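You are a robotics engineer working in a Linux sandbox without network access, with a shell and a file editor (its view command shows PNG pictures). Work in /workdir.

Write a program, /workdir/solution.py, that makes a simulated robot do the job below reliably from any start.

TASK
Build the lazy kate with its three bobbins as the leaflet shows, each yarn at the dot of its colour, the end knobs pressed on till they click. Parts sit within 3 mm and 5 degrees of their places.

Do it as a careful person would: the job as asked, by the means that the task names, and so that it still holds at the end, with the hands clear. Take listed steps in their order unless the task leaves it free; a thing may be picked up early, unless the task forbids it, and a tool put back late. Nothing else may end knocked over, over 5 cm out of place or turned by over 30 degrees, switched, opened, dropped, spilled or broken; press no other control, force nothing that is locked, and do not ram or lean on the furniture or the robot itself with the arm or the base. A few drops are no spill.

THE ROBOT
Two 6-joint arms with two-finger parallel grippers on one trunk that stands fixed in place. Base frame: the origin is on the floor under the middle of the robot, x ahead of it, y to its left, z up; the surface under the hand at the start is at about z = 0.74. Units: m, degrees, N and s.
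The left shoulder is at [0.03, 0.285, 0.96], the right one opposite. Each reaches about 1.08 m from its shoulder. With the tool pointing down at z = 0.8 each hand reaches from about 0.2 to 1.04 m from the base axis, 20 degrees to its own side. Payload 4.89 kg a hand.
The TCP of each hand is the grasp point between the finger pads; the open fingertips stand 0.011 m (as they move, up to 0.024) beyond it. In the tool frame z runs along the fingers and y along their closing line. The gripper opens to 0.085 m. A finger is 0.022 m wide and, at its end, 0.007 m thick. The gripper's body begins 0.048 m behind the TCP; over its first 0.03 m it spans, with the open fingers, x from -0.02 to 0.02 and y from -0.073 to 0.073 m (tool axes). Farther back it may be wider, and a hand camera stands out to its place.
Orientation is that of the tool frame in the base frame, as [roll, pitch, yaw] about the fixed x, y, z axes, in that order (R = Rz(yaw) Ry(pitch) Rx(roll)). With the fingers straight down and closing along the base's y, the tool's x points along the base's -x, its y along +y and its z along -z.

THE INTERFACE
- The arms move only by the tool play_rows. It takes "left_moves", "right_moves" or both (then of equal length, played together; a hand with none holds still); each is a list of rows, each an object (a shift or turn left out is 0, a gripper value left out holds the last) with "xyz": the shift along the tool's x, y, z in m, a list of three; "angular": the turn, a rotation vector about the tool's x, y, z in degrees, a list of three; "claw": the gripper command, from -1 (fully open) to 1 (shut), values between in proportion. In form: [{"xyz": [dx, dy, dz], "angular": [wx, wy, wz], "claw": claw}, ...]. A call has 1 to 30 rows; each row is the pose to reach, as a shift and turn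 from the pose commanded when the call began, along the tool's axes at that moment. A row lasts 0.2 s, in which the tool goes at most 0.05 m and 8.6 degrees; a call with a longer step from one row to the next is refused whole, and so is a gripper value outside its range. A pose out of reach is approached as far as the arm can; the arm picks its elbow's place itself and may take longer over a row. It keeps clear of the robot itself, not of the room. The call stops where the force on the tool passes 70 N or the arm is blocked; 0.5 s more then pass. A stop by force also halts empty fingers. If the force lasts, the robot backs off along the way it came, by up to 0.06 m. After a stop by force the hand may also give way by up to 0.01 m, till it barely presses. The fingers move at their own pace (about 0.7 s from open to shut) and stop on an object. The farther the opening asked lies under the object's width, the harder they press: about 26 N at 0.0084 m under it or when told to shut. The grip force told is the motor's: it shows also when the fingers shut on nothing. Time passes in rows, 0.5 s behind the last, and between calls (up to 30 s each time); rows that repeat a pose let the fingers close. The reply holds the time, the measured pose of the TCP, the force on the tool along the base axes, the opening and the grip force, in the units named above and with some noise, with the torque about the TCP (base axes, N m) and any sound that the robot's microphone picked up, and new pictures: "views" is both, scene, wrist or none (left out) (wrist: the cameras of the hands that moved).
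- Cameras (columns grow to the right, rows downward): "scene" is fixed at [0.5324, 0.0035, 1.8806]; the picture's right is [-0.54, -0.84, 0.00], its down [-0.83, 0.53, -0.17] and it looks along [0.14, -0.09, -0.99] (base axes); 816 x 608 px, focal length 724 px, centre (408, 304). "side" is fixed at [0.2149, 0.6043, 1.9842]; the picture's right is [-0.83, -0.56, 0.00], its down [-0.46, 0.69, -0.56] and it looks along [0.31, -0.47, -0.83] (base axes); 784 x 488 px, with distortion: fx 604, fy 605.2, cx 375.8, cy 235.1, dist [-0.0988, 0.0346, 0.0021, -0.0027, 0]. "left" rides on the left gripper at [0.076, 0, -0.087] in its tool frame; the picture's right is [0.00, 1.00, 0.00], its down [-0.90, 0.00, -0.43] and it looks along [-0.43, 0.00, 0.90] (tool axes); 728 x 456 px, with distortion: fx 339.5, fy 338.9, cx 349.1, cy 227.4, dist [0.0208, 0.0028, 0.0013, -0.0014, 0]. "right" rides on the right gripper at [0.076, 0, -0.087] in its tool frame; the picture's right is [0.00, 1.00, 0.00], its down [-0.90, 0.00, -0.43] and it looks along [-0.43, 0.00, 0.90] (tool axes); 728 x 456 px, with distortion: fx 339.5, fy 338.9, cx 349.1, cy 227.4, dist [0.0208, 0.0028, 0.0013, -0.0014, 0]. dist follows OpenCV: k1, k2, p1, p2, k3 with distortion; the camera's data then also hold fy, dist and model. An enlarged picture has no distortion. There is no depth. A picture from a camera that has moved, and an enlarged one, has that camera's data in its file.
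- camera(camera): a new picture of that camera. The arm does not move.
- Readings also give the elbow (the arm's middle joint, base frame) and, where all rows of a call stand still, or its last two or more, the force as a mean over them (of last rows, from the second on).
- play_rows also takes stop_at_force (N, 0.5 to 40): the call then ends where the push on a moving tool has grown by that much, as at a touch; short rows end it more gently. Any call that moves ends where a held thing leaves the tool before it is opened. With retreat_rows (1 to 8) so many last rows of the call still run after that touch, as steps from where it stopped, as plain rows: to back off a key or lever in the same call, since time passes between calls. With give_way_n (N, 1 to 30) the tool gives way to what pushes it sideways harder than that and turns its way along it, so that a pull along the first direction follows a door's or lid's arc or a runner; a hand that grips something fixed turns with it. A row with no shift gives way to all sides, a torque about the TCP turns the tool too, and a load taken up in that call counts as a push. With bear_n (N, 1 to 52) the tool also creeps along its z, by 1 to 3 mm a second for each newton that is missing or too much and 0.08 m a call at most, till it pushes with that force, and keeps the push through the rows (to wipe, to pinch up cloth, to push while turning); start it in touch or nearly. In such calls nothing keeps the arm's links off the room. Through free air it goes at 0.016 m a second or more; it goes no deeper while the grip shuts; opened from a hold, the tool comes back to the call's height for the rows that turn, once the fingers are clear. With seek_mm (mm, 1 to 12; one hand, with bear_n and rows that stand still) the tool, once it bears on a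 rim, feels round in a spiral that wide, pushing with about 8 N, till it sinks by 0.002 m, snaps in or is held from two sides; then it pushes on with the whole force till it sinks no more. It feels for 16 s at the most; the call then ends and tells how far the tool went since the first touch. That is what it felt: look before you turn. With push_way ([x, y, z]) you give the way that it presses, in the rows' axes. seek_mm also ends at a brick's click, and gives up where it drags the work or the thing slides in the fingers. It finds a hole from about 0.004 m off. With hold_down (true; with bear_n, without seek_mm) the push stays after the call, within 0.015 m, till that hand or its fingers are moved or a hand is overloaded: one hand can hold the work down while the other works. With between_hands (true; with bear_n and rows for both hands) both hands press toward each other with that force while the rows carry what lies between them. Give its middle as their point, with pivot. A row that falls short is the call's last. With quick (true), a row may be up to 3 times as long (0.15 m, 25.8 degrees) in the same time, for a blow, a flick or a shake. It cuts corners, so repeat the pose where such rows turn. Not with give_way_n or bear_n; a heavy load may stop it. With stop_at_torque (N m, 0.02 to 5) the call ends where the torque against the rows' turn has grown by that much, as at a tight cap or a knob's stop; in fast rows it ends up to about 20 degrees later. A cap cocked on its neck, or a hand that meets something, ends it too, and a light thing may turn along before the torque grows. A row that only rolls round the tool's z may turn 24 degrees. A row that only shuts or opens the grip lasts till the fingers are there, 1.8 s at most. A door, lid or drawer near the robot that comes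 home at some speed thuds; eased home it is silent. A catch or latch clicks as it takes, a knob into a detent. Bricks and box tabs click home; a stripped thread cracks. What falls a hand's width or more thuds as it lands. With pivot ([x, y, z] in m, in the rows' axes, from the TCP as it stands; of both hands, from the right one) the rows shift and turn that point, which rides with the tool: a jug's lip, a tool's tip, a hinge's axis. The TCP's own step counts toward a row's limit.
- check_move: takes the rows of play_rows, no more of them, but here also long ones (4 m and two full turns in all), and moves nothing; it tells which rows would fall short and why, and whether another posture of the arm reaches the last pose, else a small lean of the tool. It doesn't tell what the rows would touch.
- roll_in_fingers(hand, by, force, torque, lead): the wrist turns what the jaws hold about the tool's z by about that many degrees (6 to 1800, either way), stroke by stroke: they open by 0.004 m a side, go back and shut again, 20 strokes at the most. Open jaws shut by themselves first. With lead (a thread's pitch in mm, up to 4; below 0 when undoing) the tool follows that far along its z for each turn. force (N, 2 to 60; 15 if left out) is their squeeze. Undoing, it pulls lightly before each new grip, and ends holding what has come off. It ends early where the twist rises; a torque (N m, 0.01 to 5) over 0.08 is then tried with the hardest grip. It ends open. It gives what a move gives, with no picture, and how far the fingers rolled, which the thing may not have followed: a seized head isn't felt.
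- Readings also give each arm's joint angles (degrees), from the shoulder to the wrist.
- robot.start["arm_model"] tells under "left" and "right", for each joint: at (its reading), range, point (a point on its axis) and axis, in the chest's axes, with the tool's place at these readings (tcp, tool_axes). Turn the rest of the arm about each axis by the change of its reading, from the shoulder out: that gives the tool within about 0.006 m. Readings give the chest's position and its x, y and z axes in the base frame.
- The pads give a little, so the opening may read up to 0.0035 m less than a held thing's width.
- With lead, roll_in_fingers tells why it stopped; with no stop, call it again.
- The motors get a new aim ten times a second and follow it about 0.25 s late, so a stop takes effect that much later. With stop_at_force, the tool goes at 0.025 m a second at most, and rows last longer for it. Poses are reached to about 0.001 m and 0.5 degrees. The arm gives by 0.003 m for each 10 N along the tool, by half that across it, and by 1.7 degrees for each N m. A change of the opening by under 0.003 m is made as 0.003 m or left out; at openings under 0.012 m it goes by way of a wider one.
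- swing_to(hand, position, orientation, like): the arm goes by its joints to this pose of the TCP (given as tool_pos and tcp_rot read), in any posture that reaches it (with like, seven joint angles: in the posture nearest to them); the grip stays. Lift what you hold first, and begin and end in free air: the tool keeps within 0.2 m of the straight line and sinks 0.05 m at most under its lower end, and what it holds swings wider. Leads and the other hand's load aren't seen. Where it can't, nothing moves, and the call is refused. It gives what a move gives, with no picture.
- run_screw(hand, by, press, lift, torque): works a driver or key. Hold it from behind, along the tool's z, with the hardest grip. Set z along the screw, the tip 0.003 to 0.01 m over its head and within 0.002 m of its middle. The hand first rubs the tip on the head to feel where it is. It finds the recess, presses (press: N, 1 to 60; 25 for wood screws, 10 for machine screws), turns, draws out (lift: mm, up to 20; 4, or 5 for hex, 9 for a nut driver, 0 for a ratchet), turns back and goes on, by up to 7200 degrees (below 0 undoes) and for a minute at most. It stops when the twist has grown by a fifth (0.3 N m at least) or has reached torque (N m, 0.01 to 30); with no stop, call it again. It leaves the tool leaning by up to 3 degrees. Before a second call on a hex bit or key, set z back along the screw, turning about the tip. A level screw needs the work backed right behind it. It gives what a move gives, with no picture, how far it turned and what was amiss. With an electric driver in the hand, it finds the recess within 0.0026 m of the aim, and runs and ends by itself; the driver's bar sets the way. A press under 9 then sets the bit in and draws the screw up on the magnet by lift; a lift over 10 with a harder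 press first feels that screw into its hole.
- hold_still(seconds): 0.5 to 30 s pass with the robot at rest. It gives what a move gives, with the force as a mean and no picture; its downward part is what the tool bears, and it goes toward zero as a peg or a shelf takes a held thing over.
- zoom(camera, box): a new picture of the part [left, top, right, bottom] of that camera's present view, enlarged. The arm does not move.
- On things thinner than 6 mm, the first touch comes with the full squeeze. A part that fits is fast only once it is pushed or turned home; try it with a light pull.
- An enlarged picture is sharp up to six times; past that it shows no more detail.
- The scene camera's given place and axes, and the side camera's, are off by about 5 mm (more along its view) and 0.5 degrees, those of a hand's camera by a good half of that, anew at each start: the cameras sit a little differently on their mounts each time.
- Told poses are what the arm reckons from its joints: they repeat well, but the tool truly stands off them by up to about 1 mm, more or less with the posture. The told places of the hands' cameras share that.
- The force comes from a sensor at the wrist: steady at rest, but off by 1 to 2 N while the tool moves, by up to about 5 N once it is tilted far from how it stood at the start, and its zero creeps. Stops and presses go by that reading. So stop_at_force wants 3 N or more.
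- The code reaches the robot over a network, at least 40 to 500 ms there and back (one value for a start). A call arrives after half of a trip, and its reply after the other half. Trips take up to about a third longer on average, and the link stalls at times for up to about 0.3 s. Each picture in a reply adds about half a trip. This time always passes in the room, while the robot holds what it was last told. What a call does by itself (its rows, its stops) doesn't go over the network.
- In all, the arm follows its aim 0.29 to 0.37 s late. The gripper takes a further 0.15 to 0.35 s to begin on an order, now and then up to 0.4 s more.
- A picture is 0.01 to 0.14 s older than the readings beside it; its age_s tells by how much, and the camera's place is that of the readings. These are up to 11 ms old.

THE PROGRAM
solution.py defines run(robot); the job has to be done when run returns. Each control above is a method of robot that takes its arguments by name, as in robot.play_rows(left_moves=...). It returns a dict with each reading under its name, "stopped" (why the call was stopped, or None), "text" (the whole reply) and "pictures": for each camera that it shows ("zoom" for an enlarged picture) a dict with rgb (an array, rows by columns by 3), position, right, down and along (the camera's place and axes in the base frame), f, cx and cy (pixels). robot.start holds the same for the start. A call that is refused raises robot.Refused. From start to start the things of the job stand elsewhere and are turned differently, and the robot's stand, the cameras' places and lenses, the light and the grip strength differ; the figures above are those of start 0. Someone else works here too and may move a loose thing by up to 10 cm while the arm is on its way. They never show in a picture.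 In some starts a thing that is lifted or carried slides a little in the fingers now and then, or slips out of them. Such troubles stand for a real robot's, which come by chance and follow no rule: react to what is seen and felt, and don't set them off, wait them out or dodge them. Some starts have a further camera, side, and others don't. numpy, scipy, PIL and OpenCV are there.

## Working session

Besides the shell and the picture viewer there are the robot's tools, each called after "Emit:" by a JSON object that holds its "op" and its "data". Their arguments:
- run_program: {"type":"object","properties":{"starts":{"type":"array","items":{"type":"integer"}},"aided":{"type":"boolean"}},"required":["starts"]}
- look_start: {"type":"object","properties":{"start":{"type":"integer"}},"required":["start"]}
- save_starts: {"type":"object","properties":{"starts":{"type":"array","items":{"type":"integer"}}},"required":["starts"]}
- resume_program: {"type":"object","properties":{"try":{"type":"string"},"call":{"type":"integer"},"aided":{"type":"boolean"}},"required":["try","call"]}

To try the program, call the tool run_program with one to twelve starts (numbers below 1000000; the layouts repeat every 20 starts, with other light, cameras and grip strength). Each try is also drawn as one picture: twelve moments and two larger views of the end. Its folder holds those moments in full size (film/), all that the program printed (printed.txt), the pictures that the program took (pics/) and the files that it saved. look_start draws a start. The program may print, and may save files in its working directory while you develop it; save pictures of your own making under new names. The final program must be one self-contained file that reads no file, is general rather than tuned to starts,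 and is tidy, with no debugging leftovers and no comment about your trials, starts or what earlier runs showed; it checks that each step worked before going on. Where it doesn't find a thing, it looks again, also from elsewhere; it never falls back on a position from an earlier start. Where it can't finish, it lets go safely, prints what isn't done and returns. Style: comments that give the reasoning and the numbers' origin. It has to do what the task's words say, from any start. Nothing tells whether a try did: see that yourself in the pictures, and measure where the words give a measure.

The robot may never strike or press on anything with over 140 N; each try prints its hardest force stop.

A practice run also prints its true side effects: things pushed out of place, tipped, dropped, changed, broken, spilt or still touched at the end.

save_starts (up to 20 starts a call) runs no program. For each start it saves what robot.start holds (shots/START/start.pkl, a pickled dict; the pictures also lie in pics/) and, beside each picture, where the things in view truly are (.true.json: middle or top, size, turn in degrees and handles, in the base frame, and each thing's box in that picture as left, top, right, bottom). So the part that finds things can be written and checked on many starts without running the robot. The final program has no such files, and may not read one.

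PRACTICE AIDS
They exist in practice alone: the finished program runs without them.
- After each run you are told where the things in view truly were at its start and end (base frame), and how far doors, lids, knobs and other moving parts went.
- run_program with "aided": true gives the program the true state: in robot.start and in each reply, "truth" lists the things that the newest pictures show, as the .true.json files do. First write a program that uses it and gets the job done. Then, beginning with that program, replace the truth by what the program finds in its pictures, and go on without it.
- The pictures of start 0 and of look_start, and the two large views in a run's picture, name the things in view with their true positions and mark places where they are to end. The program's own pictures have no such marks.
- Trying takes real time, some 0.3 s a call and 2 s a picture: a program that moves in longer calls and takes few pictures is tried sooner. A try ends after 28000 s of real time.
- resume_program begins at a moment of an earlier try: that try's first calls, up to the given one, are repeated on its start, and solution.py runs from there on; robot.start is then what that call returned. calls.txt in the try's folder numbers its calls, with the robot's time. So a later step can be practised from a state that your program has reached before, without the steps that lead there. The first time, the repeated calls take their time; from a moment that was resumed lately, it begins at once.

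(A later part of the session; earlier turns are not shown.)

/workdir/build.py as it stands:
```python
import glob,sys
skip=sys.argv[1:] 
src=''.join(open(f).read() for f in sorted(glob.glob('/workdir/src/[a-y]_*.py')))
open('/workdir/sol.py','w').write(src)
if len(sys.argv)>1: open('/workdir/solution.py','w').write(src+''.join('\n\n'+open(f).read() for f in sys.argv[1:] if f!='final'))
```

Emit:
{"op": "run_program", "data": {"starts": [420,421,422,423,425,428], "aided": true}}

```text
start 420: the program ran to its end; ended at 259 s after 128 calls; force stops 0; side effects: none; picture: runs/061_start420/film.png
truly, at the start (base frame, m): lazy kate base middle [0.648, -0.033, 0.756], turned -127.0 degrees; steel rod middle [0.648, 0.243, 0.822], turned -98.0 degrees; brake washer middle [0.67, 0.291, 0.772], turned -98.0 degrees; grooved whorl middle [0.618, -0.289, 0.759], turned -87.0 degrees; wound core middle [0.796, -0.367, 0.787], turned -87.0 degrees; bobbin flange middle [0.693, -0.262, 0.757], turned -12.0 degrees; steel rod middle [0.703, 0.235, 0.822], turned -98.0 degrees; brake washer middle [0.739, 0.282, 0.772], turned -98.0 degrees; grooved whorl middle [0.622, -0.376, 0.759], turned -87.0 degrees; wound core middle [0.864, -0.439, 0.775], turned 108.0 degrees; bobbin flange middle [0.712, -0.358, 0.757], turned 138.0 degrees; steel rod middle [0.757, 0.228, 0.822], turned -98.0 degrees; brake washer middle [0.809, 0.272, 0.772], turned -98.0 degrees; grooved whorl middle [0.627, -0.463, 0.759], turned -87.0 degrees; wound core middle [0.769, -0.256, 0.787], turned -138.0 degrees; bobbin flange middle [0.702, -0.474, 0.757], turned -77.0 degrees
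truly, at the end (base frame, m): lazy kate base middle [0.648, -0.033, 0.756], turned -127.0 degrees; steel rod middle [0.596, -0.112, 0.827], turned -105.0 degrees; brake washer middle [0.67, 0.291, 0.772], turned -98.0 degrees; grooved whorl middle [0.618, -0.289, 0.759], turned -87.0 degrees; wound core middle [0.796, -0.367, 0.787], turned -87.0 degrees; bobbin flange middle [0.693, -0.262, 0.757], turned -12.0 degrees; steel rod middle [0.71, 0.04, 0.827], turned -98.0 degrees; brake washer middle [0.739, 0.282, 0.772], turned -98.0 degrees; grooved whorl middle [0.622, -0.376, 0.759], turned -87.0 degrees; wound core middle [0.864, -0.439, 0.775], turned 108.0 degrees; bobbin flange middle [0.712, -0.358, 0.757], turned 138.0 degrees; steel rod middle [0.653, -0.036, 0.827], turned -98.0 degrees; brake washer middle [0.809, 0.272, 0.772], turned -98.0 degrees; grooved whorl middle [0.627, -0.463, 0.759], turned -87.0 degrees; wound core middle [0.769, -0.256, 0.787], turned -138.0 degrees; bobbin flange middle [0.702, -0.474, 0.757], turned -77.0 degrees
Setback: (test) dropped
rods 3
The lazy kate is built.

start 421: the program ran to its end; ended at 274 s after 130 calls; force stops 0; side effects: none; picture: runs/061_start421/film.png
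truly, at the start (base frame, m): lazy kate base middle [0.636, 0.096, 0.756], turned -157.0 degrees; steel rod middle [0.588, 0.288, 0.822], turned -74.0 degrees; brake washer middle [0.589, 0.341, 0.772], turned -74.0 degrees; grooved whorl middle [0.573, -0.178, 0.759], turned -90.0 degrees; wound core middle [0.742, -0.245, 0.787], turned 14.0 degrees; bobbin flange middle [0.656, -0.148, 0.757], turned -81.0 degrees; steel rod middle [0.641, 0.303, 0.822], turned -74.0 degrees; brake washer middle [0.656, 0.36, 0.772], turned -74.0 degrees; grooved whorl middle [0.573, -0.265, 0.759], turned -90.0 degrees; wound core middle [0.847, -0.325, 0.761], turned 94.0 degrees; bobbin flange middle [0.66, -0.265, 0.757], turned -90.0 degrees; steel rod middle [0.694, 0.318, 0.822], turned -74.0 degrees; brake washer middle [0.724, 0.379, 0.772], turned -74.0 degrees; grooved whorl middle [0.551, -0.341, 0.759], turned -18.0 degrees; wound core middle [0.747, -0.178, 0.787], turned -90.0 degrees; bobbin flange middle [0.66, -0.352, 0.757], turned -90.0 degrees
truly, at the end (base frame, m): lazy kate base middle [0.636, 0.096, 0.756], turned -157.0 degrees; steel rod middle [0.551, 0.053, 0.827], turned -75.0 degrees; brake washer middle [0.589, 0.341, 0.772], turned -74.0 degrees; grooved whorl middle [0.573, -0.178, 0.759], turned -90.0 degrees; wound core middle [0.742, -0.245, 0.787], turned 14.0 degrees; bobbin flange middle [0.656, -0.148, 0.757], turned -81.0 degrees; steel rod middle [0.639, 0.091, 0.827], turned -99.0 degrees; brake washer middle [0.656, 0.36, 0.772], turned -74.0 degrees; grooved whorl middle [0.573, -0.265, 0.759], turned -90.0 degrees; wound core middle [0.847, -0.325, 0.761], turned 94.0 degrees; bobbin flange middle [0.66, -0.265, 0.757],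 turned -90.0 degrees; steel rod middle [0.726, 0.128, 0.827], turned -74.0 degrees; brake washer middle [0.724, 0.379, 0.772], turned -74.0 degrees; grooved whorl middle [0.551, -0.341, 0.759], turned -18.0 degrees; wound core middle [0.747, -0.178, 0.787], turned -90.0 degrees; bobbin flange middle [0.66, -0.352, 0.757], turned -90.0 degrees
Setback: (test) dropped
rods 3
The lazy kate is built.

start 422: the program ran to its end; ended at 280 s after 129 calls; force stops 0; side effects: none; picture: runs/061_start422/film.png
truly, at the start (base frame, m): lazy kate base middle [0.662, -0.046, 0.756], turned 170.0 degrees; steel rod middle [0.62, 0.207, 0.822], turned -92.0 degrees; brake washer middle [0.636, 0.257, 0.772], turned -92.0 degrees; grooved whorl middle [0.618, -0.282, 0.759], turned -87.0 degrees; wound core middle [0.791, -0.336, 0.787], turned 74.0 degrees; bobbin flange middle [0.723, -0.248, 0.757], turned -75.0 degrees; steel rod middle [0.675, 0.205, 0.822], turned -92.0 degrees; brake washer middle [0.706, 0.255, 0.772], turned -92.0 degrees; grooved whorl middle [0.623, -0.369, 0.759], turned -87.0 degrees; wound core middle [0.827, -0.474, 0.787], turned -133.0 degrees; bobbin flange middle [0.709, -0.365, 0.757], turned -87.0 degrees; steel rod middle [0.73, 0.204, 0.822], turned -92.0 degrees; brake washer middle [0.776, 0.253, 0.772], turned -92.0 degrees; grooved whorl middle [0.594, -0.461, 0.759], turned 125.0 degrees; wound core middle [0.792, -0.274, 0.787], turned -87.0 degrees; bobbin flange middle [0.719, -0.476, 0.757], turned 153.0 degrees
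truly, at the end (base frame, m): lazy kate base middle [0.662, -0.046, 0.756], turned 170.0 degrees; steel rod middle [0.754, -0.069, 0.827], turned -92.0 degrees; brake washer middle [0.636, 0.257, 0.772], turned -92.0 degrees; grooved whorl middle [0.618, -0.282, 0.759], turned -87.0 degrees; wound core middle [0.791, -0.336, 0.787], turned 74.0 degrees; bobbin flange middle [0.723, -0.248, 0.757], turned -75.0 degrees; steel rod middle [0.567, -0.036, 0.827], turned -92.0 degrees; brake washer middle [0.706, 0.255, 0.772], turned -92.0 degrees; grooved whorl middle [0.623, -0.369, 0.759], turned -87.0 degrees; wound core middle [0.827, -0.474, 0.787], turned -133.0 degrees; bobbin flange middle [0.709, -0.365, 0.757], turned -87.0 degrees; steel rod middle [0.661, -0.052, 0.827], turned 82.0 degrees; brake washer middle [0.776, 0.253, 0.772], turned -92.0 degrees; grooved whorl middle [0.594, -0.461, 0.759], turned 125.0 degrees; wound core middle [0.792, -0.274, 0.787], turned -87.0 degrees; bobbin flange middle [0.719, -0.476, 0.757], turned 153.0 degrees
Setback: (test) dropped
rods 3
The lazy kate is built.

start 423: the program ran to its end; ended at 279 s after 143 calls; force stops 0; side effects: none; picture: runs/061_start423/film.png
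truly, at the start (base frame, m): lazy kate base middle [0.645, 0.006, 0.756], turned -143.0 degrees; steel rod middle [0.563, 0.208, 0.822], turned -89.0 degrees; brake washer middle [0.577, 0.26, 0.772], turned -89.0 degrees; grooved whorl middle [0.577, -0.198, 0.759], turned -138.0 degrees; wound core middle [0.74, -0.302, 0.787], turned -147.0 degrees; bobbin flange middle [0.66, -0.228, 0.757], turned -90.0 degrees; steel rod middle [0.618, 0.209, 0.822], turned -89.0 degrees; brake washer middle [0.647, 0.261, 0.772], turned -89.0 degrees; grooved whorl middle [0.573, -0.315, 0.759], turned -90.0 degrees; wound core middle [0.842, -0.367, 0.775], turned 3.0 degrees; bobbin flange middle [0.66, -0.315, 0.757], turned -90.0 degrees; steel rod middle [0.673, 0.21, 0.822], turned -89.0 degrees; brake washer middle [0.717, 0.262, 0.772], turned -89.0 degrees; grooved whorl middle [0.551, -0.431, 0.759], turned -33.0 degrees; wound core middle [0.748, -0.198, 0.787], turned 52.0 degrees; bobbin flange middle [0.66, -0.402, 0.757], turned -90.0 degrees
truly, at the end (base frame, m): lazy kate base middle [0.645, 0.006, 0.756], turned -143.0 degrees; steel rod middle [0.725, 0.058, 0.827], turned -88.0 degrees; brake washer middle [0.577, 0.26, 0.772], turned -89.0 degrees; grooved whorl middle [0.577, -0.198, 0.759], turned -138.0 degrees; wound core middle [0.74, -0.302, 0.787], turned -147.0 degrees; bobbin flange middle [0.66, -0.228, 0.757], turned -90.0 degrees; steel rod middle [0.572, -0.056, 0.827], turned -89.0 degrees; brake washer middle [0.647, 0.261, 0.772], turned -89.0 degrees; grooved whorl middle [0.573, -0.315, 0.759], turned -90.0 degrees; wound core middle [0.842, -0.367, 0.775], turned 3.0 degrees; bobbin flange middle [0.66, -0.315, 0.757], turned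 -90.0 degrees; steel rod middle [0.649, 0.001, 0.827], turned -80.0 degrees; brake washer middle [0.717, 0.262, 0.772], turned -89.0 degrees; grooved whorl middle [0.551, -0.431, 0.759], turned -33.0 degrees; wound core middle [0.748, -0.198, 0.787], turned 52.0 degrees; bobbin flange middle [0.66, -0.402, 0.757], turned -90.0 degrees
Setback: (test) dropped
rods 3
The lazy kate is built.

start 425: the program ran to its end; ended at 282 s after 144 calls; force stops 0; side effects: none; picture: runs/061_start425/film.png
truly, at the start (base frame, m): lazy kate base middle [0.66, 0.03, 0.756], turned -39.0 degrees; steel rod middle [0.625, 0.254, 0.822], turned -85.0 degrees; brake washer middle [0.635, 0.306, 0.772], turned -85.0 degrees; grooved whorl middle [0.616, -0.19, 0.759], turned -88.0 degrees; wound core middle [0.803, -0.33, 0.787], turned -53.0 degrees; bobbin flange middle [0.72, -0.174, 0.757], turned -3.0 degrees; steel rod middle [0.679, 0.259, 0.822], turned -85.0 degrees; brake washer middle [0.704, 0.313, 0.772], turned -85.0 degrees; grooved whorl middle [0.62, -0.277, 0.759], turned -88.0 degrees; wound core middle [0.891, -0.323, 0.775], turned 74.0 degrees; bobbin flange middle [0.707, -0.25, 0.757], turned -83.0 degrees; steel rod middle [0.734, 0.264, 0.822], turned -85.0 degrees; brake washer middle [0.774, 0.319, 0.772], turned -85.0 degrees; grooved whorl middle [0.624, -0.383, 0.759], turned 121.0 degrees; wound core middle [0.79, -0.183, 0.787], turned -88.0 degrees; bobbin flange middle [0.71, -0.36, 0.757], turned -88.0 degrees
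truly, at the end (base frame, m): lazy kate base middle [0.66, 0.03, 0.756], turned -39.0 degrees; steel rod middle [0.737, -0.025, 0.827], turned 106.0 degrees; brake washer middle [0.635, 0.306, 0.772], turned -85.0 degrees; grooved whorl middle [0.616, -0.19, 0.759], turned -88.0 degrees; wound core middle [0.803, -0.33, 0.787], turned -53.0 degrees; bobbin flange middle [0.72, -0.174, 0.757], turned -3.0 degrees; steel rod middle [0.59, 0.095, 0.827], turned -84.0 degrees; brake washer middle [0.704, 0.313, 0.772], turned -85.0 degrees; grooved whorl middle [0.62, -0.277, 0.759], turned -88.0 degrees; wound core middle [0.891, -0.323, 0.775], turned 74.0 degrees; bobbin flange middle [0.707, -0.25, 0.757], turned -83.0 degrees; steel rod middle [0.664, 0.035, 0.827], turned -85.0 degrees; brake washer middle [0.774, 0.319, 0.772], turned -85.0 degrees; grooved whorl middle [0.624, -0.383, 0.759], turned 121.0 degrees; wound core middle [0.79, -0.183, 0.787], turned -88.0 degrees; bobbin flange middle [0.71, -0.36, 0.757], turned -88.0 degrees
Setback: (test) dropped
Setback: the rod is not where it was
Setback: the rod is not where it was
rods 3
The lazy kate is built.

start 428: the program ran to its end; ended at 310 s after 171 calls; force stops 0; side effects: none; picture: runs/061_start428/film.png
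truly, at the start (base frame, m): lazy kate base middle [0.74, -0.062, 0.756], turned 106.0 degrees; steel rod middle [0.705, 0.152, 0.822], turned -88.0 degrees; brake washer middle [0.718, 0.203, 0.772], turned -88.0 degrees; grooved whorl middle [0.673, -0.278, 0.759], turned -90.0 degrees; wound core middle [0.847, -0.365, 0.787], turned -90.0 degrees; bobbin flange middle [0.76, -0.278, 0.757], turned -90.0 degrees; steel rod middle [0.76, 0.154, 0.822], turned -88.0 degrees; brake washer middle [0.788, 0.206, 0.772], turned -88.0 degrees; grooved whorl middle [0.673, -0.365, 0.759], turned -90.0 degrees; wound core middle [0.95, -0.448, 0.761], turned -94.0 degrees; bobbin flange middle [0.76, -0.365, 0.757], turned -90.0 degrees; steel rod middle [0.815, 0.156, 0.822], turned -88.0 degrees; brake washer middle [0.858, 0.208, 0.772], turned -88.0 degrees; grooved whorl middle [0.673, -0.452, 0.759], turned -90.0 degrees; wound core middle [0.83, -0.271, 0.787], turned 50.0 degrees; bobbin flange middle [0.776, -0.48, 0.757], turned 63.0 degrees
truly, at the end (base frame, m): lazy kate base middle [0.74, -0.062, 0.756], turned 106.0 degrees; steel rod middle [0.76, -0.155, 0.827], turned -88.0 degrees; brake washer middle [0.718, 0.203, 0.772], turned -88.0 degrees; grooved whorl middle [0.673, -0.278, 0.759], turned -90.0 degrees; wound core middle [0.847, -0.365, 0.787], turned -90.0 degrees; bobbin flange middle [0.76, -0.278, 0.757], turned -90.0 degrees; steel rod middle [0.707, 0.028, 0.827], turned -81.0 degrees; brake washer middle [0.788, 0.206, 0.772], turned -88.0 degrees; grooved whorl middle [0.673, -0.365, 0.759], turned -90.0 degrees; wound core middle [0.95, -0.448, 0.761], turned -94.0 degrees; bobbin flange middle [0.76, -0.365, 0.757], turned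 -90.0 degrees; steel rod middle [0.734, -0.063, 0.827], turned -11.0 degrees; brake washer middle [0.858, 0.208, 0.772], turned -88.0 degrees; grooved whorl middle [0.673, -0.452, 0.759], turned -90.0 degrees; wound core middle [0.83, -0.271, 0.787], turned 50.0 degrees; bobbin flange middle [0.776, -0.48, 0.757], turned 63.0 degrees
Setback: (test) dropped
rods 3
The lazy kate is built.
```

```bash
cd /workdir && cp sol_061_final.py solution.py && for s in 420 421 422 423 425 428; do echo "## $s"; grep -hE "SLANT|DROPPED|lower depth|gauge_foot|== hand_over|== put_down|!!|    feel_length" runs/061_start$s/log.txt | grep -v "^   [lr] " | cut -c1-110; done
```

```text
## 420
SLANT 5.7 slide 12 [  1.8  -0.  -16.3] [ 5.8 -0. ]
    feel_length [  0.    0.  -15.8]
    lower depth 1.6 of 35.0 off [0.1 0.2]
    look gauge_foot call 45
    look gauge_foot call 47
    gauge_foot [  1.7  -1.1 -15.7] foot [-13.2  -0.5 135.5]
    gauge_foot [  1.7  -1.1 -15.7] [ 5.6 -0.2]
    feel_length [  1.6  -1.1 -15.1]
    lower depth 21.6 of 35.0 off [-0.6  0. ]
DROPPED at [0.64  0.12  0.765]
!! pick (test) dropped
!! add (test) dropped
SLANT 4.8 slide 8 [  1.7  -0.  -20.4] [ 4.7 -0. ]
    feel_length [ -0.    0.  -19.6]
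    lower depth 1.1 of 35.0 off [0.3 0.1]
    look gauge_foot call 89
    look gauge_foot call 91
    gauge_foot [  1.3  -0.8 -19.4] foot [-10.4  -0.2 132.1]
    gauge_foot [  1.3  -0.8 -19.4] [ 4.4 -0.2]
    feel_length [  1.3  -0.8 -19.2]
    lower depth 21.6 of 35.0 off [-0.   0.4]
== hand_over [2]
    feel_length [ -0.2   0.  -27.5]
    lower depth 21.4 of 35.0 off [-0.3  0.5]
## 421
SLANT 5.8 slide 2 [  3.   -0.  -26.1] [ 5.8 -0. ]
    feel_length [  0.    0.  -25.6]
    lower depth 2.7 of 35.0 off [0.5 0.4]
    look gauge_foot call 45
    look gauge_foot call 47
    gauge_foot [  3.3   0.5 -25.8] foot [-11.6   0.5 125.4]
    gauge_foot [  3.3   0.5 -25.8] [ 5.6 -0. ]
    feel_length [  3.2   0.5 -25. ]
    lower depth 21.8 of 35.0 off [-0.8  0.2]
DROPPED at [0.62  0.2   0.765]
!! pick (test) dropped
!! add (test) dropped
== hand_over [1]
    feel_length [ -0.4   0.  -26.3]
    lower depth 23.1 of 35.0 off [0.3 0.5]
SLANT 4.8 slide 7 [  2.4  -0.  -20.1] [ 4.8 -0. ]
    feel_length [ -0.    0.  -19.6]
    lower depth 2.4 of 35.0 off [-0.6  0.1]
    look gauge_foot call 117
    look gauge_foot call 119
    gauge_foot [  2.7   0.4 -19.6] foot [ -9.3   0.7 131.9]
    gauge_foot [  2.7   0.4 -19.6] [ 4.5 -0.1]
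    feel_length [  2.6   0.4 -19.3]
    lower depth 21.1 of 35.0 off [-0.2  0.3]
## 422
SLANT -6.6 slide 4 [ -3.3   0.  -24.4] [-6.6 -0. ]
    feel_length [ -0.    0.  -24.2]
    lower depth -1.3 of 35.0 off [-0.4 -0.2]
    look gauge_foot call 46
    look gauge_foot call 48
    gauge_foot [ -1.7  -0.3 -24. ] foot [ 13.6  -0.3 127.2]
    gauge_foot [ -1.7  -0.3 -24. ] [-5.7  0. ]
    feel_length [ -1.6  -0.3 -23.7]
    lower depth 21.2 of 35.0 off [-0.1  0.9]
DROPPED at [0.68  0.06  0.765]
!! pick (test) dropped
!! add (test) dropped
== hand_over [1]
    feel_length [ -0.9   0.  -28.5]
    lower depth 22.6 of 35.0 off [-0.7 -0. ]
SLANT -4.6 slide 7 [ -1.8   0.  -21.3] [-4.5 -0. ]
    feel_length [ -0.    0.  -20.7]
    lower depth -1.3 of 35.0 off [-0.2 -0.2]
    look gauge_foot call 117
    look gauge_foot call 119
    gauge_foot [ -1.5  -0.4 -20.6] foot [  9.6   0.2 130.9]
    gauge_foot [ -1.5  -0.4 -20.6] [-4.2 -0.2]
    feel_length [ -1.5  -0.4 -20.4]
    lower depth 21.8 of 35.0 off [-0.2  0.1]
## 423
SLANT 5.8 slide 9 [  2.4  -0.  -19.4] [5.5 0. ]
    feel_length [ -0.    0.  -18.6]
    lower depth 2.6 of 35.0 off [-0.3  0.6]
    look gauge_foot call 46
    look gauge_foot call 48
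    gauge_foot [  2.9   0.2 -18.7] foot [-12.4  -0.4 132.6]
    gauge_foot [  2.9   0.2 -18.7] [5.7 0.2]
    feel_length [  2.8   0.2 -18.3]
    lower depth 20.9 of 35.0 off [-0.3  0.3]
DROPPED at [0.66  0.12  0.765]
!! pick (test) dropped
!! add (test) dropped
== hand_over [1]
    feel_length [ -1.    0.  -27.1]
    lower depth 1.7 of 35.0 off [-0.4  0.4]
    look gauge_foot call 96
    look gauge_foot call 98
    gauge_foot [  1.2   0.9 -27.4] foot [  2.7   0.6 124.6]
    gauge_foot [  1.2   0.9 -27.4] [-0.6  0.1]
    feel_length [  1.2   0.9 -27.3]
    lower depth 22.0 of 35.0 off [-0.5 -0.1]
SLANT -4.7 slide 5 [ -1.7  -0.  -23.1] [-4.6 -0. ]
    feel_length [  0.    0.  -22.4]
    lower depth -0.3 of 35.0 off [-0.3  0.3]
    look gauge_foot call 129
    look gauge_foot call 131
    gauge_foot [ -0.3  -0.4 -22.4] foot [ 11.   -0.1 129.2]
    gauge_foot [ -0.3  -0.4 -22.4] [-4.3 -0.1]
    feel_length [ -0.3  -0.4 -22.1]
    lower depth 21.4 of 35.0 off [0.  0.2]
## 425
SLANT 3.9 slide 7 [  1.8  -0.  -20.7] [ 4.1 -0. ]
    feel_length [ -0.    0.  -20.3]
    lower depth 1.9 of 35.0 off [-1.   0.1]
    look gauge_foot call 45
    look gauge_foot call 47
    gauge_foot [  2.2  -0.2 -20. ] foot [ -8.9   0.4 131.6]
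    gauge_foot [  2.2  -0.2 -20. ] [ 4.2 -0.2]
    feel_length [  2.1  -0.2 -19.8]
    lower depth 21.2 of 35.0 off [-0.2 -0.3]
DROPPED at [0.66  0.16  0.765]
!! pick (test) dropped
!! add (test) dropped
!! locate_lying_rod the rod is not where it was
!! pick the rod is not where it was
!! add the rod is not where it was
SLANT 3.8 slide 10 [  1.2  -0.  -18. ] [ 3.5 -0. ]
    feel_length [ -0.    0.  -17.1]
    lower depth 0.9 of 35.0 off [-0.3 -0.3]
    look gauge_foot call 96
    look gauge_foot call 98
    gauge_foot [  1.    0.5 -17.2] foot [ -8.6   0.8 134.5]
    gauge_foot [  1.    0.5 -17.2] [ 3.6 -0.1]
    feel_length [  1.    0.5 -16.8]
    lower depth 22.1 of 35.0 off [-0.4  0.4]
!! locate_lying_rod the rod is not where it was
!! pick the rod is not where it was
!! add the rod is not where it was
== hand_over [2]
    feel_length [ -0.7   0.  -29.1]
    lower depth 22.9 of 35.0 off [-0.6  0.3]
## 428
SLANT 5.1 slide 2 [  2.1   0.  -26.7] [ 5.4 -0. ]
    feel_length [  0.    0.  -26.4]
    lower depth 1.1 of 35.0 off [-0.1  0.1]
    look gauge_foot call 47
    look gauge_foot call 49
    gauge_foot [  1.3   0.5 -26.5] foot [-12.7   0.8 124.9]
    gauge_foot [  1.3   0.5 -26.5] [ 5.3 -0.1]
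    feel_length [  1.3   0.5 -25.8]
    lower depth 21.4 of 35.0 off [0.2 0.2]
DROPPED at [0.78  0.04  0.765]
!! pick (test) dropped
!! add (test) dropped
== hand_over [1]
    feel_length [  0.    0.  -29.8]
    lower depth 20.1 of 35.0 off [0.1 0.4]
SLANT 6.6 slide 10 [  2.    0.  -16.9] [ 6.7 -0. ]
    feel_length [  0.    0.  -16.8]
    lower depth 2.4 of 35.0 off [-0.6  0.2]
    look gauge_foot call 116
    look gauge_foot call 118
    gauge_foot [  2.5  -0.1 -16.8] foot [  2.5  -0.1 135.2]
    gauge_foot [  2.5  -0.1 -16.8] [0. 0.]
    feel_length [  2.5  -0.1 -16.9]
    lower depth -0.5 of 35.0 off [0.2 0.6]
    look gauge_foot call 131
    look gauge_foot call 133
    gauge_foot [  2.    0.2 -16.9] foot [-13.8  -0.1 134.3]
    gauge_foot [  2.    0.2 -16.9] [6.  0.1]
    feel_length [  1.9   0.2 -16.1]
    lower depth -0.7 of 35.0 off [ 0.5 -0.2]
    look gauge_foot call 147
    look gauge_foot call 149
    gauge_foot [  1.5   0.4 -16. ] foot [-15.8  -0.2 135. ]
    gauge_foot [  1.5   0.4 -16. ] [6.5 0.2]
    feel_length [  1.5   0.4 -16.1]
    lower depth -0.3 of 35.0 off [0.2 0.1]
    look gauge_foot call 159
    look gauge_foot call 161
    gauge_foot [  1.3   0.  -16. ] foot [-15.7   0.4 135. ]
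    gauge_foot [  1.3   0.  -16. ] [ 6.4 -0.1]
    feel_length [  1.3   0.  -16.2]
    lower depth 21.6 of 35.0 off [-0.2 -0.3]
```

```bash
cd /workdir && cat src/a_head.py src/b_shapes.py
```

```text
"""Build the lazy kate as its leaflet shows.

The leaflet's order is: the three rods into the base, thin ends up; over each rod a washer, a whorl, the wound
core of its dot's colour and a flange; the top bar over all three; and a knob on each rod, pressed till it clicks.

The scene camera tells roughly where each part is, by its colour and outline. A bore finds a rod only from 1 to
3 mm off, which is less than the cameras' mounts are off. So the hand cameras are first calibrated on the base.
They then measure each part by fitting its outline to the edges in enlarged pictures: before it is gripped, in the
fingers, and in its place. The last stretch of each approach is felt by force.

A check that fails raises Setback. The job then looks round afresh and tries that step again.
"""

import copy
import functools
import itertools

import cv2
import numpy as np
from scipy.optimize import least_squares
from scipy.spatial.transform import Rotation

MM = 0.001
UP = np.array([0.0, 0.0, 1.0])


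class Setback(Exception):
    """A step went otherwise than planned. The job then looks round and tries again."""


# ---------------------------------------------------------------- geometry

def unit(v):
    v = np.asarray(v, float)
    return v / np.maximum(np.linalg.norm(v, axis=-1, keepdims=True), 1e-12)


def turn(axis, degrees):
    """The rotation matrix about an axis."""
    return Rotation.from_rotvec(unit(axis) * np.radians(degrees)).as_matrix()


def angle_between(a, b):
    return float(np.degrees(np.arccos(np.clip(unit(a) @ unit(b), -1, 1))))


def heading(v):
    """The direction of v in the plan, in degrees from x."""
    return float(np.degrees(np.arctan2(v[1], v[0])))


def half_turn(degrees):
    """The same line's heading between -90 and 90."""
    return (degrees + 90) % 180 - 90


def swing(a, b):
    """The smallest rotation that takes direction a to direction b."""
    axis = np.cross(a, b)
    if np.linalg.norm(axis) < 1e-9:     # in line: any axis across them will do
        axis = np.cross(a, [0.6, 0.8, 0.1])
    return turn(axis, angle_between(a, b))


def crossing(starts, throughs):
    """The point nearest to the lines that lead from each start through a second point."""
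    ways = unit(np.subtract(throughs, starts))
    across = np.eye(3) - ways[:, :, None] * ways[:, None]
    return np.linalg.solve(across.sum(axis=0), np.einsum("nij,nj->i", across, starts))


class Pose:
    """A rigid placement: pose(points) maps the thing's own axes to the outer frame."""

    def __init__(self, p=(0, 0, 0), R=None):
        self.p = np.array(p, float)
        self.R = np.eye(3) if R is None else np.array(R, float)

    def __call__(self, points):
        return np.asarray(points, float) @ self.R.T + self.p

    def __mul__(self, other):
        return Pose(self(other.p), self.R @ other.R)

    def inverse(self):
        return Pose(-self.p @ self.R, self.R.T)

    def shifted(self, by):
        return Pose(self.p + by, self.R)

    def raised(self, by):
        return self.shifted(UP * by)

    def nudged(self, six):
        """Shifted and turned (radians, about its own origin) along the outer axes."""
        return Pose(self.p + six[:3], Rotation.from_rotvec(six[3:]).as_matrix() @ self.R)

    def offset_to(self, other):
        """The six numbers that nudge this pose into the other."""
        return np.r_[other.p - self.p, Rotation.from_matrix(other.R @ self.R.T).as_rotvec()]

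    @property
    def axis(self):
        return self.R[:, 2]


# ------------------------------------------------------------------ shapes
# A shape's origin is the middle of its top face and its z points up. All sizes
# are in mm, as measured in enlarged pictures of the parts.

def circle(radius, z, centre=(0, 0), count=48):
    """Points, tangents and outward directions round a level circle."""
    a = np.linspace(0, 2 * np.pi, count, endpoint=False)
    out = np.stack([np.cos(a), np.sin(a), 0 * a], 1)
    return radius * out + [centre[0], centre[1], z], np.cross(UP, out), out


def segment(a, b, spacing=4 * MM):
    """Points and tangents along a straight edge."""
    count = max(2, int(np.linalg.norm(b - a) / spacing))
    along = (np.arange(count)[:, None] + 0.5) / count
    return a + along * (b - a), np.tile(unit(b - a), (count, 1))


def joined(curves):
    """The points and the tangents of several curves as one."""
    return np.concatenate([c[0] for c in curves]), np.concatenate([c[1] for c in curves])


class Turned:
    """A round part, given by its (radius, height) profile from the top's middle outward and down."""

    def __init__(self, *profile, faint=(), smooth=(), sunk=()):
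        self.sunk = sunk        # corners of the profile that the rim hides in a view from the side
        self.faint = faint      # corners that only a close look tells from their neighbours
        self.smooth = smooth    # rounded corners, which show only against what lies behind them
        self.profile = np.array(profile, float) * MM
        self.squash = np.ones(3)
        self.radius = self.profile[:, 0].max()
        self.height = -self.profile[:, 1].min()
        self.width = 2 * self.radius
        self.half = np.array([self.radius, self.radius, self.height / 2])
        self.middle = -self.half[2] * UP
        self.hull = np.concatenate([circle(r, z, count=16)[0] for r, z in self.profile])

    def outline(self, eye, fine):
        """Points and tangents of the edges that show from eye (in the part's own axes)."""
        steps = np.diff(self.profile, axis=0)
        normals = unit(np.stack([-steps[:, 1], steps[:, 0]], 1))
        curves = []
        for i, (r, z) in enumerate(self.profile):
            end_on = unit(eye - z * UP)[2] * np.sign(z - self.middle[2]) > 0.35     # over 20 degrees above that face
            if r > 0 and (fine or i not in self.faint) and (end_on or i not in self.sunk):
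                points, tangents, out = circle(r, z, count=int(np.clip(r / MM * 4, 16, 64)))
                faces = normals[max(i - 1, 0):i + 1]        # the two that meet in this corner
                facing = [np.sum((nr * out + nz * UP) * (eye - points), 1) > 0 for nr, nz in faces]
                shown = facing[0] ^ facing[-1] if i in self.smooth else facing[0] | facing[-1]
                curves.append((points[shown], tangents[shown]))
        for (r0, z0), (r1, z1), (nr, nz) in zip(self.profile, self.profile[1:], normals):
            # A wall's silhouette is where the line of sight grazes it.
            if nr > 0.5 and z0 - z1 > 2 * MM:
                cosine = (r0 + (z0 - eye[2]) * nz / nr) / max(np.hypot(*eye[:2]), 1e-6)
                for side in (-1, 1) if abs(cosine) < 1 else ():
                    a = np.arctan2(eye[1], eye[0]) + side * np.arccos(cosine)
                    out = np.array([np.cos(a), np.sin(a), 0])
                    curves.append(segment(r0 * out + z0 * UP, r1 * out + z1 * UP, max(2 * MM, (z0 - z1) / 20)))
        return [part * self.squash for part in joined(curves)]

    def squashed(self, *by):
        """The same part, its outline scaled along its axes: rubber gives in a grip."""
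        other = copy.copy(self)
        other.squash = np.array(by, float)
        return other

    def distance(self, points):
        """Signed distance to the enclosing cylinder."""
        return outside([np.hypot(points[..., 0], points[..., 1]) - self.radius,
                        abs(points[..., 2] + self.height / 2) - self.height / 2])


class Board:
    """A box with circles (x, y, radius, z) marked on or bored into its top face."""

    def __init__(self, size, circles=(), middle_y=0, bevel=0):
        self.corner = (np.array(size, float) - bevel) * MM / 2      # an edge shows along the middle of its bevel
        self.half = np.array(size, float) * MM / 2
        self.middle = np.array([0, middle_y * MM, -self.half[2]])
        self.circles = np.array(circles, float).reshape(-1, 4) * MM
        self.width, self.height = 2 * self.half[1:]
        self.hull = self.middle + self.half * list(itertools.product(np.linspace(-1, 1, 9), (-1, 1), (-1, 1)))

    def outline(self, eye, fine):
        """Points and tangents of the circles, and of each edge of a face that is turned toward eye."""
        curves = []
        if eye[2] > 0:
            curves += [circle(r, z, (x, y), 24) for x, y, r, z in self.circles]
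        for i, j in ((0, 1), (0, 2), (1, 2)):
            for si, sj in itertools.product((-1, 1), repeat=2):
                if max(si * (eye - self.middle)[i] - self.half[i], sj * (eye - self.middle)[j] - self.half[j]) > 0:
                    at, along = np.zeros(3), np.zeros(3)
                    at[[i, j]] = si * self.corner[i], sj * self.corner[j]
                    along[3 - i - j] = self.corner[3 - i - j]
                    curves.append(segment(self.middle + at - along, self.middle + at + along, 8 * MM))
        return joined(curves)

    def distance(self, points):
        """Signed distance to the box."""
        return outside(np.moveaxis(abs(points - self.middle) - self.half, -1, 0))


def outside(gaps):
    """The signed distance to a box, from the signed gaps along its axes."""
    gaps = np.asarray(gaps)
    return np.linalg.norm(np.maximum(gaps, 0), axis=0) + np.minimum(gaps.max(axis=0), 0)


def two_ended(height, *profile, **corners):
    """A round part that is the same either way up, from the upper half of its profile."""
    last = 2 * len(profile) - 1
    return Turned(*profile, *[(r, -height - z) for r, z in reversed(profile)],
                  **{kind: which + tuple(last - i for i in which) for kind, which in corners.items()})


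def ring(radius, height):
    """A disc with 0.8 mm chamfers, whose 8.6 mm bore has a 1 mm lead-in."""
    return two_ended(height, (4.3, -1), (5.3, 0), (radius - 0.8, 0), (radius, -0.8), faint=(1, 2), sunk=(0,))


def rod_top(length):
    """So much (m) of a rod from its thin end down."""
    shaft = [(3, -25), (4, -25.5), (4, -length / MM)] if length > 26 * MM else [(3, -length / MM)]
    return Turned((0, 0), (1.8, 0), (3, -3), *shaft)


PLACES = np.array([[-95, 0, 0], [0, 0, 0], [95, 0, 0]]) * MM     # the base's holes, 6 mm off its centre line
DOTS = PLACES + [0, -42.1 * MM, 0]                               # the coloured dot before each hole
SOCKETS = np.array([[-35, 75, 0], [20, 75, 0], [75, 75, 0]]) * MM    # where the thick tray holds the rods
HOLE_DEPTH = 21 * MM
SOCKET_DEPTH = 22 * MM

BASE = Board((290, 100, 32), [c for x in (-95, 0, 95) for c in ((x, 0, 4.15, -1), (x, -42.1, 9, 0.1))], -6, 0.8)
BAR = Board((240, 26, 12), [(x, 0, 3.3, 0) for x in (-95, 0, 95)], bevel=0.8)
TIPPED_BAR = Board((240, 12, 26))     # the same, standing on a narrow side
THICK_TRAY = Board((270, 220, 28), bevel=0.8)
THIN_TRAY = Board((260, 260, 12), bevel=0.8)
TABLE = Board((2000, 3000, 40))       # more than the hands reach
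LEAFLET = Board((420, 300, 4))
LEAFLET_LEAN = 60                     # degrees from level
ROD = Turned((0, 0), (1.8, 0), (3, -3), (3, -25), (4, -25.5), (4, -151), (3, -152), (0, -152))
ROD_HEAD = Turned((0, 0), (1.8, 0), (3, -3), (3, -6), smooth=(2, 3))
ROD_FOOT = Turned((4, -147), (4, -151), (3, -152), smooth=(0, 1, 2))
WASHER = ring(15, 9)
WHORL = ring(28, 14)
FLANGE = ring(28, 10)
CORE = two_ended(70, (3.8, 0), (5.25, 0), (6.25, -2.4), (16.8, -1.5), (19, -0.8), (21.2, -3),
                 faint=(1,), smooth=(4, 5), sunk=(0, 1, 2, 3))
KNOB = Turned((0, 0), (9, -1.8), (11.5, -6.8), (11.5, -18.9), (7.9, -22), (4.2, -22), (3, -21),
              smooth=(2,), sunk=(5, 6))
DISCS = WASHER, WHORL, FLANGE

YARNS = ("red", "yellow", "blue")
PARTS = {"rod": ROD, "washer": WASHER, "whorl": WHORL, "flange": FLANGE, "bar": BAR, "knob": KNOB,
         **{yarn + " core": CORE for yarn in YARNS}}
SHAPES = {"table": TABLE, "base": BASE, "thick tray": THICK_TRAY, "thin tray": THIN_TRAY, "leaflet": LEAFLET,
          "tipped bar": TIPPED_BAR, **PARTS}


class Thing:
    """A named shape at a pose. score tells how surely it was seen there."""

    def __init__(self, name, pose, score=1.0):
        self.name, self.pose, self.score = name, pose, score
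        self.kind = name.split()[-1]
        self.shape = SHAPES[name]
        self.middle = pose(self.shape.middle)
        self.hull = pose(self.shape.hull)
        self.lies = angle_between(pose.axis, UP) > 60 and self.shape not in DISCS

    def distance(self, points):
        return self.shape.distance(self.pose.inverse()(points))

    def top_up(self):
        """The same thing. But the bar, which is alike on opposite faces, is told by the face that it turns up most."""
        if self.shape is not BAR:
            return self
        roll = max(range(0, 360, 90), key=lambda roll: (self.pose.R @ turn([1, 0, 0], roll))[2, 2])
        name, R = "tipped bar" if roll % 180 else "bar", self.pose.R @ turn([1, 0, 0], roll)
        return Thing(name, Pose(self.middle - R @ SHAPES[name].middle, R), self.score)
```

```bash
cd /workdir && cat src/e_hand.py; sed -n '/def gauge(/,/def feel_length/p;/def bridge/,/def insert/p' src/f_job.py; sed -n '330,400p' src/d_survey.py
```

```text
# ------------------------------------------------------------------ moving

FULL_OPEN = 85 * MM
HALF_FINGER = 11 * MM                       # a finger is 22 mm wide
CAMERA_AT = np.array([76, 0, -87]) * MM     # the hand camera in the tool frame
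FAST = 45 * MM                              # a row's length in free air; 50 mm are allowed
STRETCH = 0.79                              # from the second joint to the fourth; by arm_model 0.817 at the most


def pointing_down(yaw, lean=0):
    """At yaw 0 the fingers close along y and the camera is on the robot's side. A lean above 0 lifts that side."""
    return turn(UP, yaw) @ turn([0, 1, 0], lean) @ np.diag([-1.0, 1.0, -1.0])


def camera_on(point, R, distance, off):
    """The tool pose of orientation R whose camera sees point from distance, off degrees from the tool's z."""
    ray = np.array([-np.sin(np.radians(off)), 0, np.cos(np.radians(off))])
    return Pose(point - R @ (CAMERA_AT + distance * ray), R)


def tip_reach(opening):
    """How far the fingertips stand beyond the TCP: they ride on 57 mm links, 11 mm out when open, 24 when shut."""
    return 0.024 - 0.057 + np.sqrt(0.057 ** 2 - (opening / 2 - 0.006) ** 2)


def pressing(point, yaw, lean):
    """The tool's pose in which the shut fingertips, or their lower edge if they lean, are at point."""
    R = pointing_down(yaw, lean)
    return Pose(point - R @ [-HALF_FINGER * np.sign(lean), 0, tip_reach(0)], R)


@functools.lru_cache(maxsize=None)
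def gripper(millimetres):
    """The gripper at this opening, as boxes (the camera's first) and as points on them, in the tool frame.

    The spans (mm) are the task's figures, filled in from pictures of the hand."""
    gap, tip = millimetres / 2, tip_reach(millimetres * MM) / MM
    spans = [((62, 100), (-14, 14), (-118, -80)), ((-56, -31), (-18, 18), (-124, -80)),
             ((-42, 42), (-42, 42), (-300, -95)), ((-20, 20), (-73, 73), (-100, -48))]
    for side in (-1, 1):
        spans += [((-11, 11), (side * gap, side * (gap + 7.5)), (tip - 38, tip)),
                  ((-9, 9), (side * (gap + 7.5), side * (gap + 15)), (tip - 42, tip - 6)),
                  ((-18, 18), (side * gap, side * (gap + 38)), (tip - 65, tip - 41))]
    boxes, points = [], []
    for span in np.sort(spans):
        size = np.ptp(span, axis=1)
        boxes.append((Board(size), Pose(np.r_[span[:2].mean(axis=1), span[2, 1]] * MM)))
        ticks = [np.linspace(*ends, min(8, 2 + int(length / 6))) for ends, length in zip(span, size)]
        lattice = np.array(list(itertools.product(*ticks)))
        points.append(lattice[np.any(np.isclose(lattice[..., None], span), axis=(1, 2))] * MM)
    return boxes, np.concatenate(points)


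def clearance(tool, opening, things):
    """The least gap between the gripper, on its way straight down to this pose, and the things that reach up to it."""
    boxes, points = gripper(round(opening / MM))
    points, gaps, hulls = tool(points), [], []
    for thing in things:
        top = thing.hull[:, 2].max()
        overlap = top - points[:, 2].min() - 1.5 * MM       # heights are good to 1.5 mm
        rises = np.arange(0, overlap, 8 * MM)[:, None, None] * UP
        if len(rises):
            gaps.append(thing.distance(points[points[:, 2] < top + 10 * MM] + rises).min())
            hulls += list(tool.inverse()(thing.hull - rises))
    return min(gaps + [box.distance(np.concatenate(hulls) - at.p).min() for box, at in boxes]) if gaps else 1.0


class Load(Thing):
    """A thing in the fingers, placed in the tool frame."""

    def __init__(self, name, pose):
        super().__init__(name, pose)
        self.foot = pose(-self.shape.height * UP)
        self.tilt = angle_between(pose.axis, -UP)

    @classmethod
    def taken(cls, thing, tool):
        """The flat pads centre the thing, and square it to their closing line."""
        pose = tool.inverse() * thing.pose
        axis = unit(pose.axis * [1, 0, 1])
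        if thing.shape is CORE and axis[2] > 0:     # either end will do as its top
            axis = -axis
        R = np.column_stack([np.cross([0, 1, 0], axis), [0, 1, 0], axis])
        return cls(thing.name, Pose(pose(thing.shape.middle) * [1, 0, 1] - R @ thing.shape.middle, R))

    def upright(self, yaw):
        """The tool's orientation, about yaw, in which the load stands upright."""
        R = pointing_down(yaw)
        return swing(R @ self.pose.axis, UP) @ R

    def level(self, yaw):
        """The tool's orientation, about yaw, in which the load lies level."""
        R = pointing_down(yaw)
        return swing(R @ self.pose.axis, R @ self.pose.axis * [1, 1, 0]) @ R

    def over(self, point, yaw):
        """The tool's pose in which the load stands upright with its lower end at point."""
        R = self.upright(yaw)
        return Pose(point - R @ self.foot, R)


class Hand:
    """One arm with its gripper and camera."""

    def __init__(self, robot, side):
        self.robot, self.side = robot, side
        self.outward = 1 if side == "left" else -1
        self.shoulder = np.array([0.06, 0.42 * self.outward, 0.96])     # where the first two joints' axes cross
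        self.clicks = 0             # heard during this hand's moves
        self.read(robot.start)
        self.aim = self.pose        # the commanded pose, from which rows are reckoned
        self.lens = View(robot.start["pictures"][side])
        self.eye = self.pose.inverse() * self.lens.told
        self.mount = Pose()         # how the camera sits off its told place
        self.load = None

    def read(self, reply):
        self.reply = reply
        self.pose = Pose(reply[self.side + "_tool_pos"],
                         Rotation.from_euler("xyz", reply[self.side + "_tcp_rot"], degrees=True).as_matrix())
        self.opening, self.force = reply[self.side + "_width"], reply[self.side + "_force"]
        sounds = [line for line in reply["text"].splitlines() if line.startswith("heard")]
        self.clicks += sum("snap" in sound or "click" in sound for sound in sounds)

    def rows_to(self, targets, step):
        """Poses from the aim through the targets, at most 8 degrees and a step (one, or one a target) apart."""
        poses, last = [], self.aim
        for target, step in zip(targets, np.broadcast_to(step, len(targets))):
            six = last.offset_to(target)
            count = int(np.ceil(max(np.linalg.norm(six[:3]) / step, np.degrees(np.linalg.norm(six[3:])) / 8, 1e-6)))
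            poses += [last.nudged(six * k / count) for k in range(1, count + 1)]
            last = target
        return poses

    def row(self, pose):
        relative = self.aim.inverse() * pose
        angular = Rotation.from_matrix(relative.R).as_rotvec(degrees=True)
        return {"xyz": relative.p.tolist(), "angular": angular.tolist()}

    def move(self, *targets, step=FAST, opening=None, **feel):
        """Go through the targets, and come to rest. With options to feel its way by, the move may end early."""
        poses = self.rows_to(targets, step)
        poses += poses[-1:] * (not feel)
        for first in range(0, len(poses), 30):
            part = poses[first:first + 30]
            rows = [self.row(pose) for pose in part]
            if opening is not None:
                rows[0]["claw"] = float(np.clip(1 - 2 * opening / FULL_OPEN, -1, 1))
            self.read(self.robot.play_rows(**{self.side + "_moves": rows}, **feel))
            self.aim = part[-1]
            if self.reply["stopped"]:
                break
        # The arm's own aim shifts unseen where it stops or falls short, so ours is drawn toward the readings.
        error = self.aim.offset_to(self.pose)
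        off, turned = np.linalg.norm(error[:3]), np.degrees(np.linalg.norm(error[3:]))
        astray = self.reply["stopped"] or off > 8 * MM or turned > 2
        self.aim = self.pose if astray else self.aim.nudged(0.4 * error)
        if self.load and not self.grips(self.load.shape):
            lost, self.load = self.load, None
            raise Setback(f"the {lost.name} has left the fingers")
        if astray and not feel:
            raise Setback(f"the {self.side} arm did not arrive: {self.reply['stopped']}")

    def grips(self, shape):
        """Whether the opening fits the shape; pads and rubber give by a few millimetres."""
        return -2.5 * MM < shape.width - self.opening < (10 * MM if shape is WASHER else 4 * MM)

    def burden(self):
        """At rest: the upward force on the tool, and the torque about the fingers' closing line."""
        self.read(self.robot.hold_still(seconds=0.6))
        return np.array([self.force[2], self.reply[self.side + "_wrist_torque"] @ self.pose.R[:, 1]])

    def line_up(self, target, point, within):
        """Steer out what joint friction leaves between a point of the tool and its place in target.

        The tool sinks 2 mm with each correction, so that no joint has to reverse for the way down."""
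        for _ in range(4):
            error = (self.pose * Pose(point)).offset_to(target * Pose(point)) * [1, 1, 0, 1, 1, 1]
            if np.linalg.norm(error[:2]) < within and abs(error[5]) < within / 0.1:     # the bar's ends are 0.1 m out
                break
            self.move((self.aim * Pose(point)).nudged(0.7 * error).raised(-2 * MM) * Pose(-point))

    def overreach(self, pose):
        """By how much the arm would be stretched too far. The lengths are those of arm_model.

        The arm folds in an upright plane that passes 134 mm outside the wrist, and the 100 mm link
        between its fourth joint and the wrist lies in that plane, square to the tool."""
        wrist = pose([0, 0, -0.242]) - self.shoulder
        ahead = np.sqrt(max(wrist[0] ** 2 + wrist[1] ** 2 - 0.134 ** 2, 1e-6))
        way = turn(UP, heading(wrist) + self.outward * np.degrees(np.arctan2(0.134, ahead)))[:, 0]
        link = 0.1 * unit([-pose.axis[2], pose.axis @ way])
        return max(0, ahead - link[0] - np.sqrt(max(STRETCH ** 2 - (wrist[2] - link[1]) ** 2, 0)))

    def within_reach(self, pose):
        """The pose, drawn in level toward the shoulder as far as need be."""
        return pose.shifted(unit((self.shoulder - pose([0, 0, -0.242])) * [1, 1, 0]) * self.overreach(pose))

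    def reaches(self, pose):
        """The robot's own word on it, where there is any hope."""
        if self.overreach(pose) >= 30 * MM:
            return False
        return "fall short" not in self.robot.check_move(**{self.side + "_moves": [self.row(pose)]})["text"]

    def carried(self):
        return Thing(self.load.name, self.pose * self.load.pose)

    def look(self, points=None, margin=0, at_load=False):
        """A picture: the whole view, or the part round these points, at most six times enlarged."""
        if points is None:
            picture = self.robot.camera(camera=self.side)["pictures"][self.side]
        else:
            camera = self.pose * self.eye * self.mount
            ways = np.vstack([camera.R.T[:2], -camera.R.T[:2]])
            pixels = self.lens.project(np.reshape(points, (-1, 1, 3)) + margin * ways, camera).reshape(-1, 2)
            pixels = np.clip(pixels, 0, self.lens.size)
            half = self.lens.size * np.clip(np.max(np.ptp(pixels, axis=0) / self.lens.size), 1 / 6, 0.98) / 2
            middle = np.clip((pixels.min(0) + pixels.max(0)) / 2, half, self.lens.size - half)
            box = np.r_[middle - half, middle + half].tolist()
            picture = self.robot.zoom(camera=self.side, box=box)["pictures"]["zoom"]
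        view = View(picture, self.mount)
        boxes = gripper(round(self.opening / MM))[0][4 if at_load else 1:]      # only the fingers can hide a load
        view.blockers = [(box, self.pose * at) for box, at in boxes]
        if self.load and not at_load:
            view.blockers.append((self.load.shape, self.carried().pose))
        return view
    def gauge(self, hand):
        """Measure how the load sits in the fingers, since it may have slid or tipped between the pads."""
        held, closing = hand.carried(), hand.pose.R[:, 1]
        shape = held.shape.squashed(1, hand.opening / held.shape.width, 1) if held.kind == "washer" else held.shape
        view = hand.look(held.hull, 18 * MM, at_load=True)
        # A shift along the line of sight changes the picture least, and so is tried in five times longer steps.
        sight = unit(held.middle - view.camera.p)
        ways = [np.cross(sight, closing), closing, 5 * sight]

        def fitted(pose, spans, odds):
            shifts = grid(np.array(spans) * MM, 0.4 * MM, ways)
            pose, score = fit([view], shape, [pose], shifts, 0.4 * MM, [1.5 * MM] * 3 + [1.5] * 3)
            return pose, score * odds

        # Mostly it sits as it was taken. So "slid" and "tipped" have to fit clearly better to be believed.
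        slid = fitted(held.pose, [15, 1.2, 2.8], 0.9)
        fits = [fitted(held.pose, [2, 1.6, 0], 1), slid]
        middle = Pose(slid[0](held.shape.middle))
        for ticks in (-4, -3, -2, -1, 1, 2, 3, 4):      # a tick moves its rim by 2 mm
            by = ticks * min(0.075, 2 * MM / np.linalg.norm(held.shape.half[::2]))
            tipped = middle.nudged(np.r_[0, 0, 0, closing * by]) * middle.inverse() * slid[0]
            tipped, _ = search([view], shape, [tipped], grid(np.array([6, 0, 2]) * MM, 0.8 * MM, ways), 0.8 * MM)
            fits.append(fitted(tipped, [1.2, 0.4, 1.2], 0.86))
        pose, score = max(fits, key=lambda found: found[1])
        if score < SEEN:
            raise Setback(f"the {held.name} is not seen clearly in the fingers")
        hand.load = Load(held.name, hand.pose.inverse() * pose)

    def feel_length(self, hand, hole, yaw):
    def bridge(self, hand, place, yaw, probe):
        """Lay the bar over the three rods. Returns whether it went on.

        Its holes find a tip from 1.5 mm off, and each tip has 1.2 mm of play. So all three are
        measured, from higher up and farther aside, where the hand hides none of them."""
        waiting, (along, across, _) = hand.aim, turn(UP, yaw).T
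        aside = across * np.copysign(55 * MM, across @ (waiting.p - self.table.base.p))
        hand.move(hand.within_reach(waiting.shifted(aside + 0.115 * UP)))
        tips = np.array([self.sight_tip(hand, each) for each in range(3)])
        row = turn(UP, heading(tips[2] - tips[0]))
        middles = tips @ row - PLACES       # where each tip would have the bar's middle, in the row's axes
        middle = row @ (middles.min(axis=0) + middles.max(axis=0)) / 2

        # The tip under the camera and the bar, seen together from close by, tie the row to the hand.
        hand.move(waiting)
        self.gauge(hand)
        load, near = hand.load, int(np.argmin(tips @ along))
        middle += self.sight_tip(hand, near) - tips[near] + along * probe * 0.7 * MM
        entry = load.over(middle, yaw + half_turn(heading(row[:, 0]) - heading(load.upright(yaw) @ load.pose.R[:, 0])))
        self.poise(hand, entry, 0.4 * MM)

        # Were one end to miss, the bar would tip in the pads and wedge on the other rods. So it first goes
        # just past the tips' 3 mm cones. There a miss bears 1.2 N or more, on an arm of about 0.1 m.
        free = hand.burden()
        self.lower(hand, entry, 4.5 * MM)
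        if hand.reply["stopped"] or abs(hand.burden() - free) @ [1, 1 / 0.1] > 1.8:
            return False
        return self.lower(hand, entry, self.bare_length(place) + MM) > 20 * MM

    def insert(self, hand, place):
            chart.erase(self.leaflet, 4)
        for name in ("thick tray", "thin tray"):
            if all(tray.name != name for tray in self.trays):
                self.trays += self.find(chart, name, 1)
        base, *built = self.kate()
        chart.erase(base, colours=["cherry"])
        for thing in built:
            chart.erase(thing)
        for name in filter(self.missing, names):
            self.note(self.find_rods(chart) if name == "rod" else self.find(chart, name, self.missing(name)))

    def note(self, found):
        """List those of the found parts that are not listed yet."""
        def listed(thing):
            return any(other.name == thing.name and other.distance(thing.middle) <= 10 * MM for other in self.loose)

        self.loose += [thing for thing in found if not listed(thing)]
```

```bash
cd /workdir && python build.py final && cmp solution.py sol_061_final.py && rm -rf src_061 && cp -r src src_061 && awk 'length>120' solution.py | wc -l && grep -nE "open\(|LOG|truth|pickle" solution.py
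```

```text
0
```

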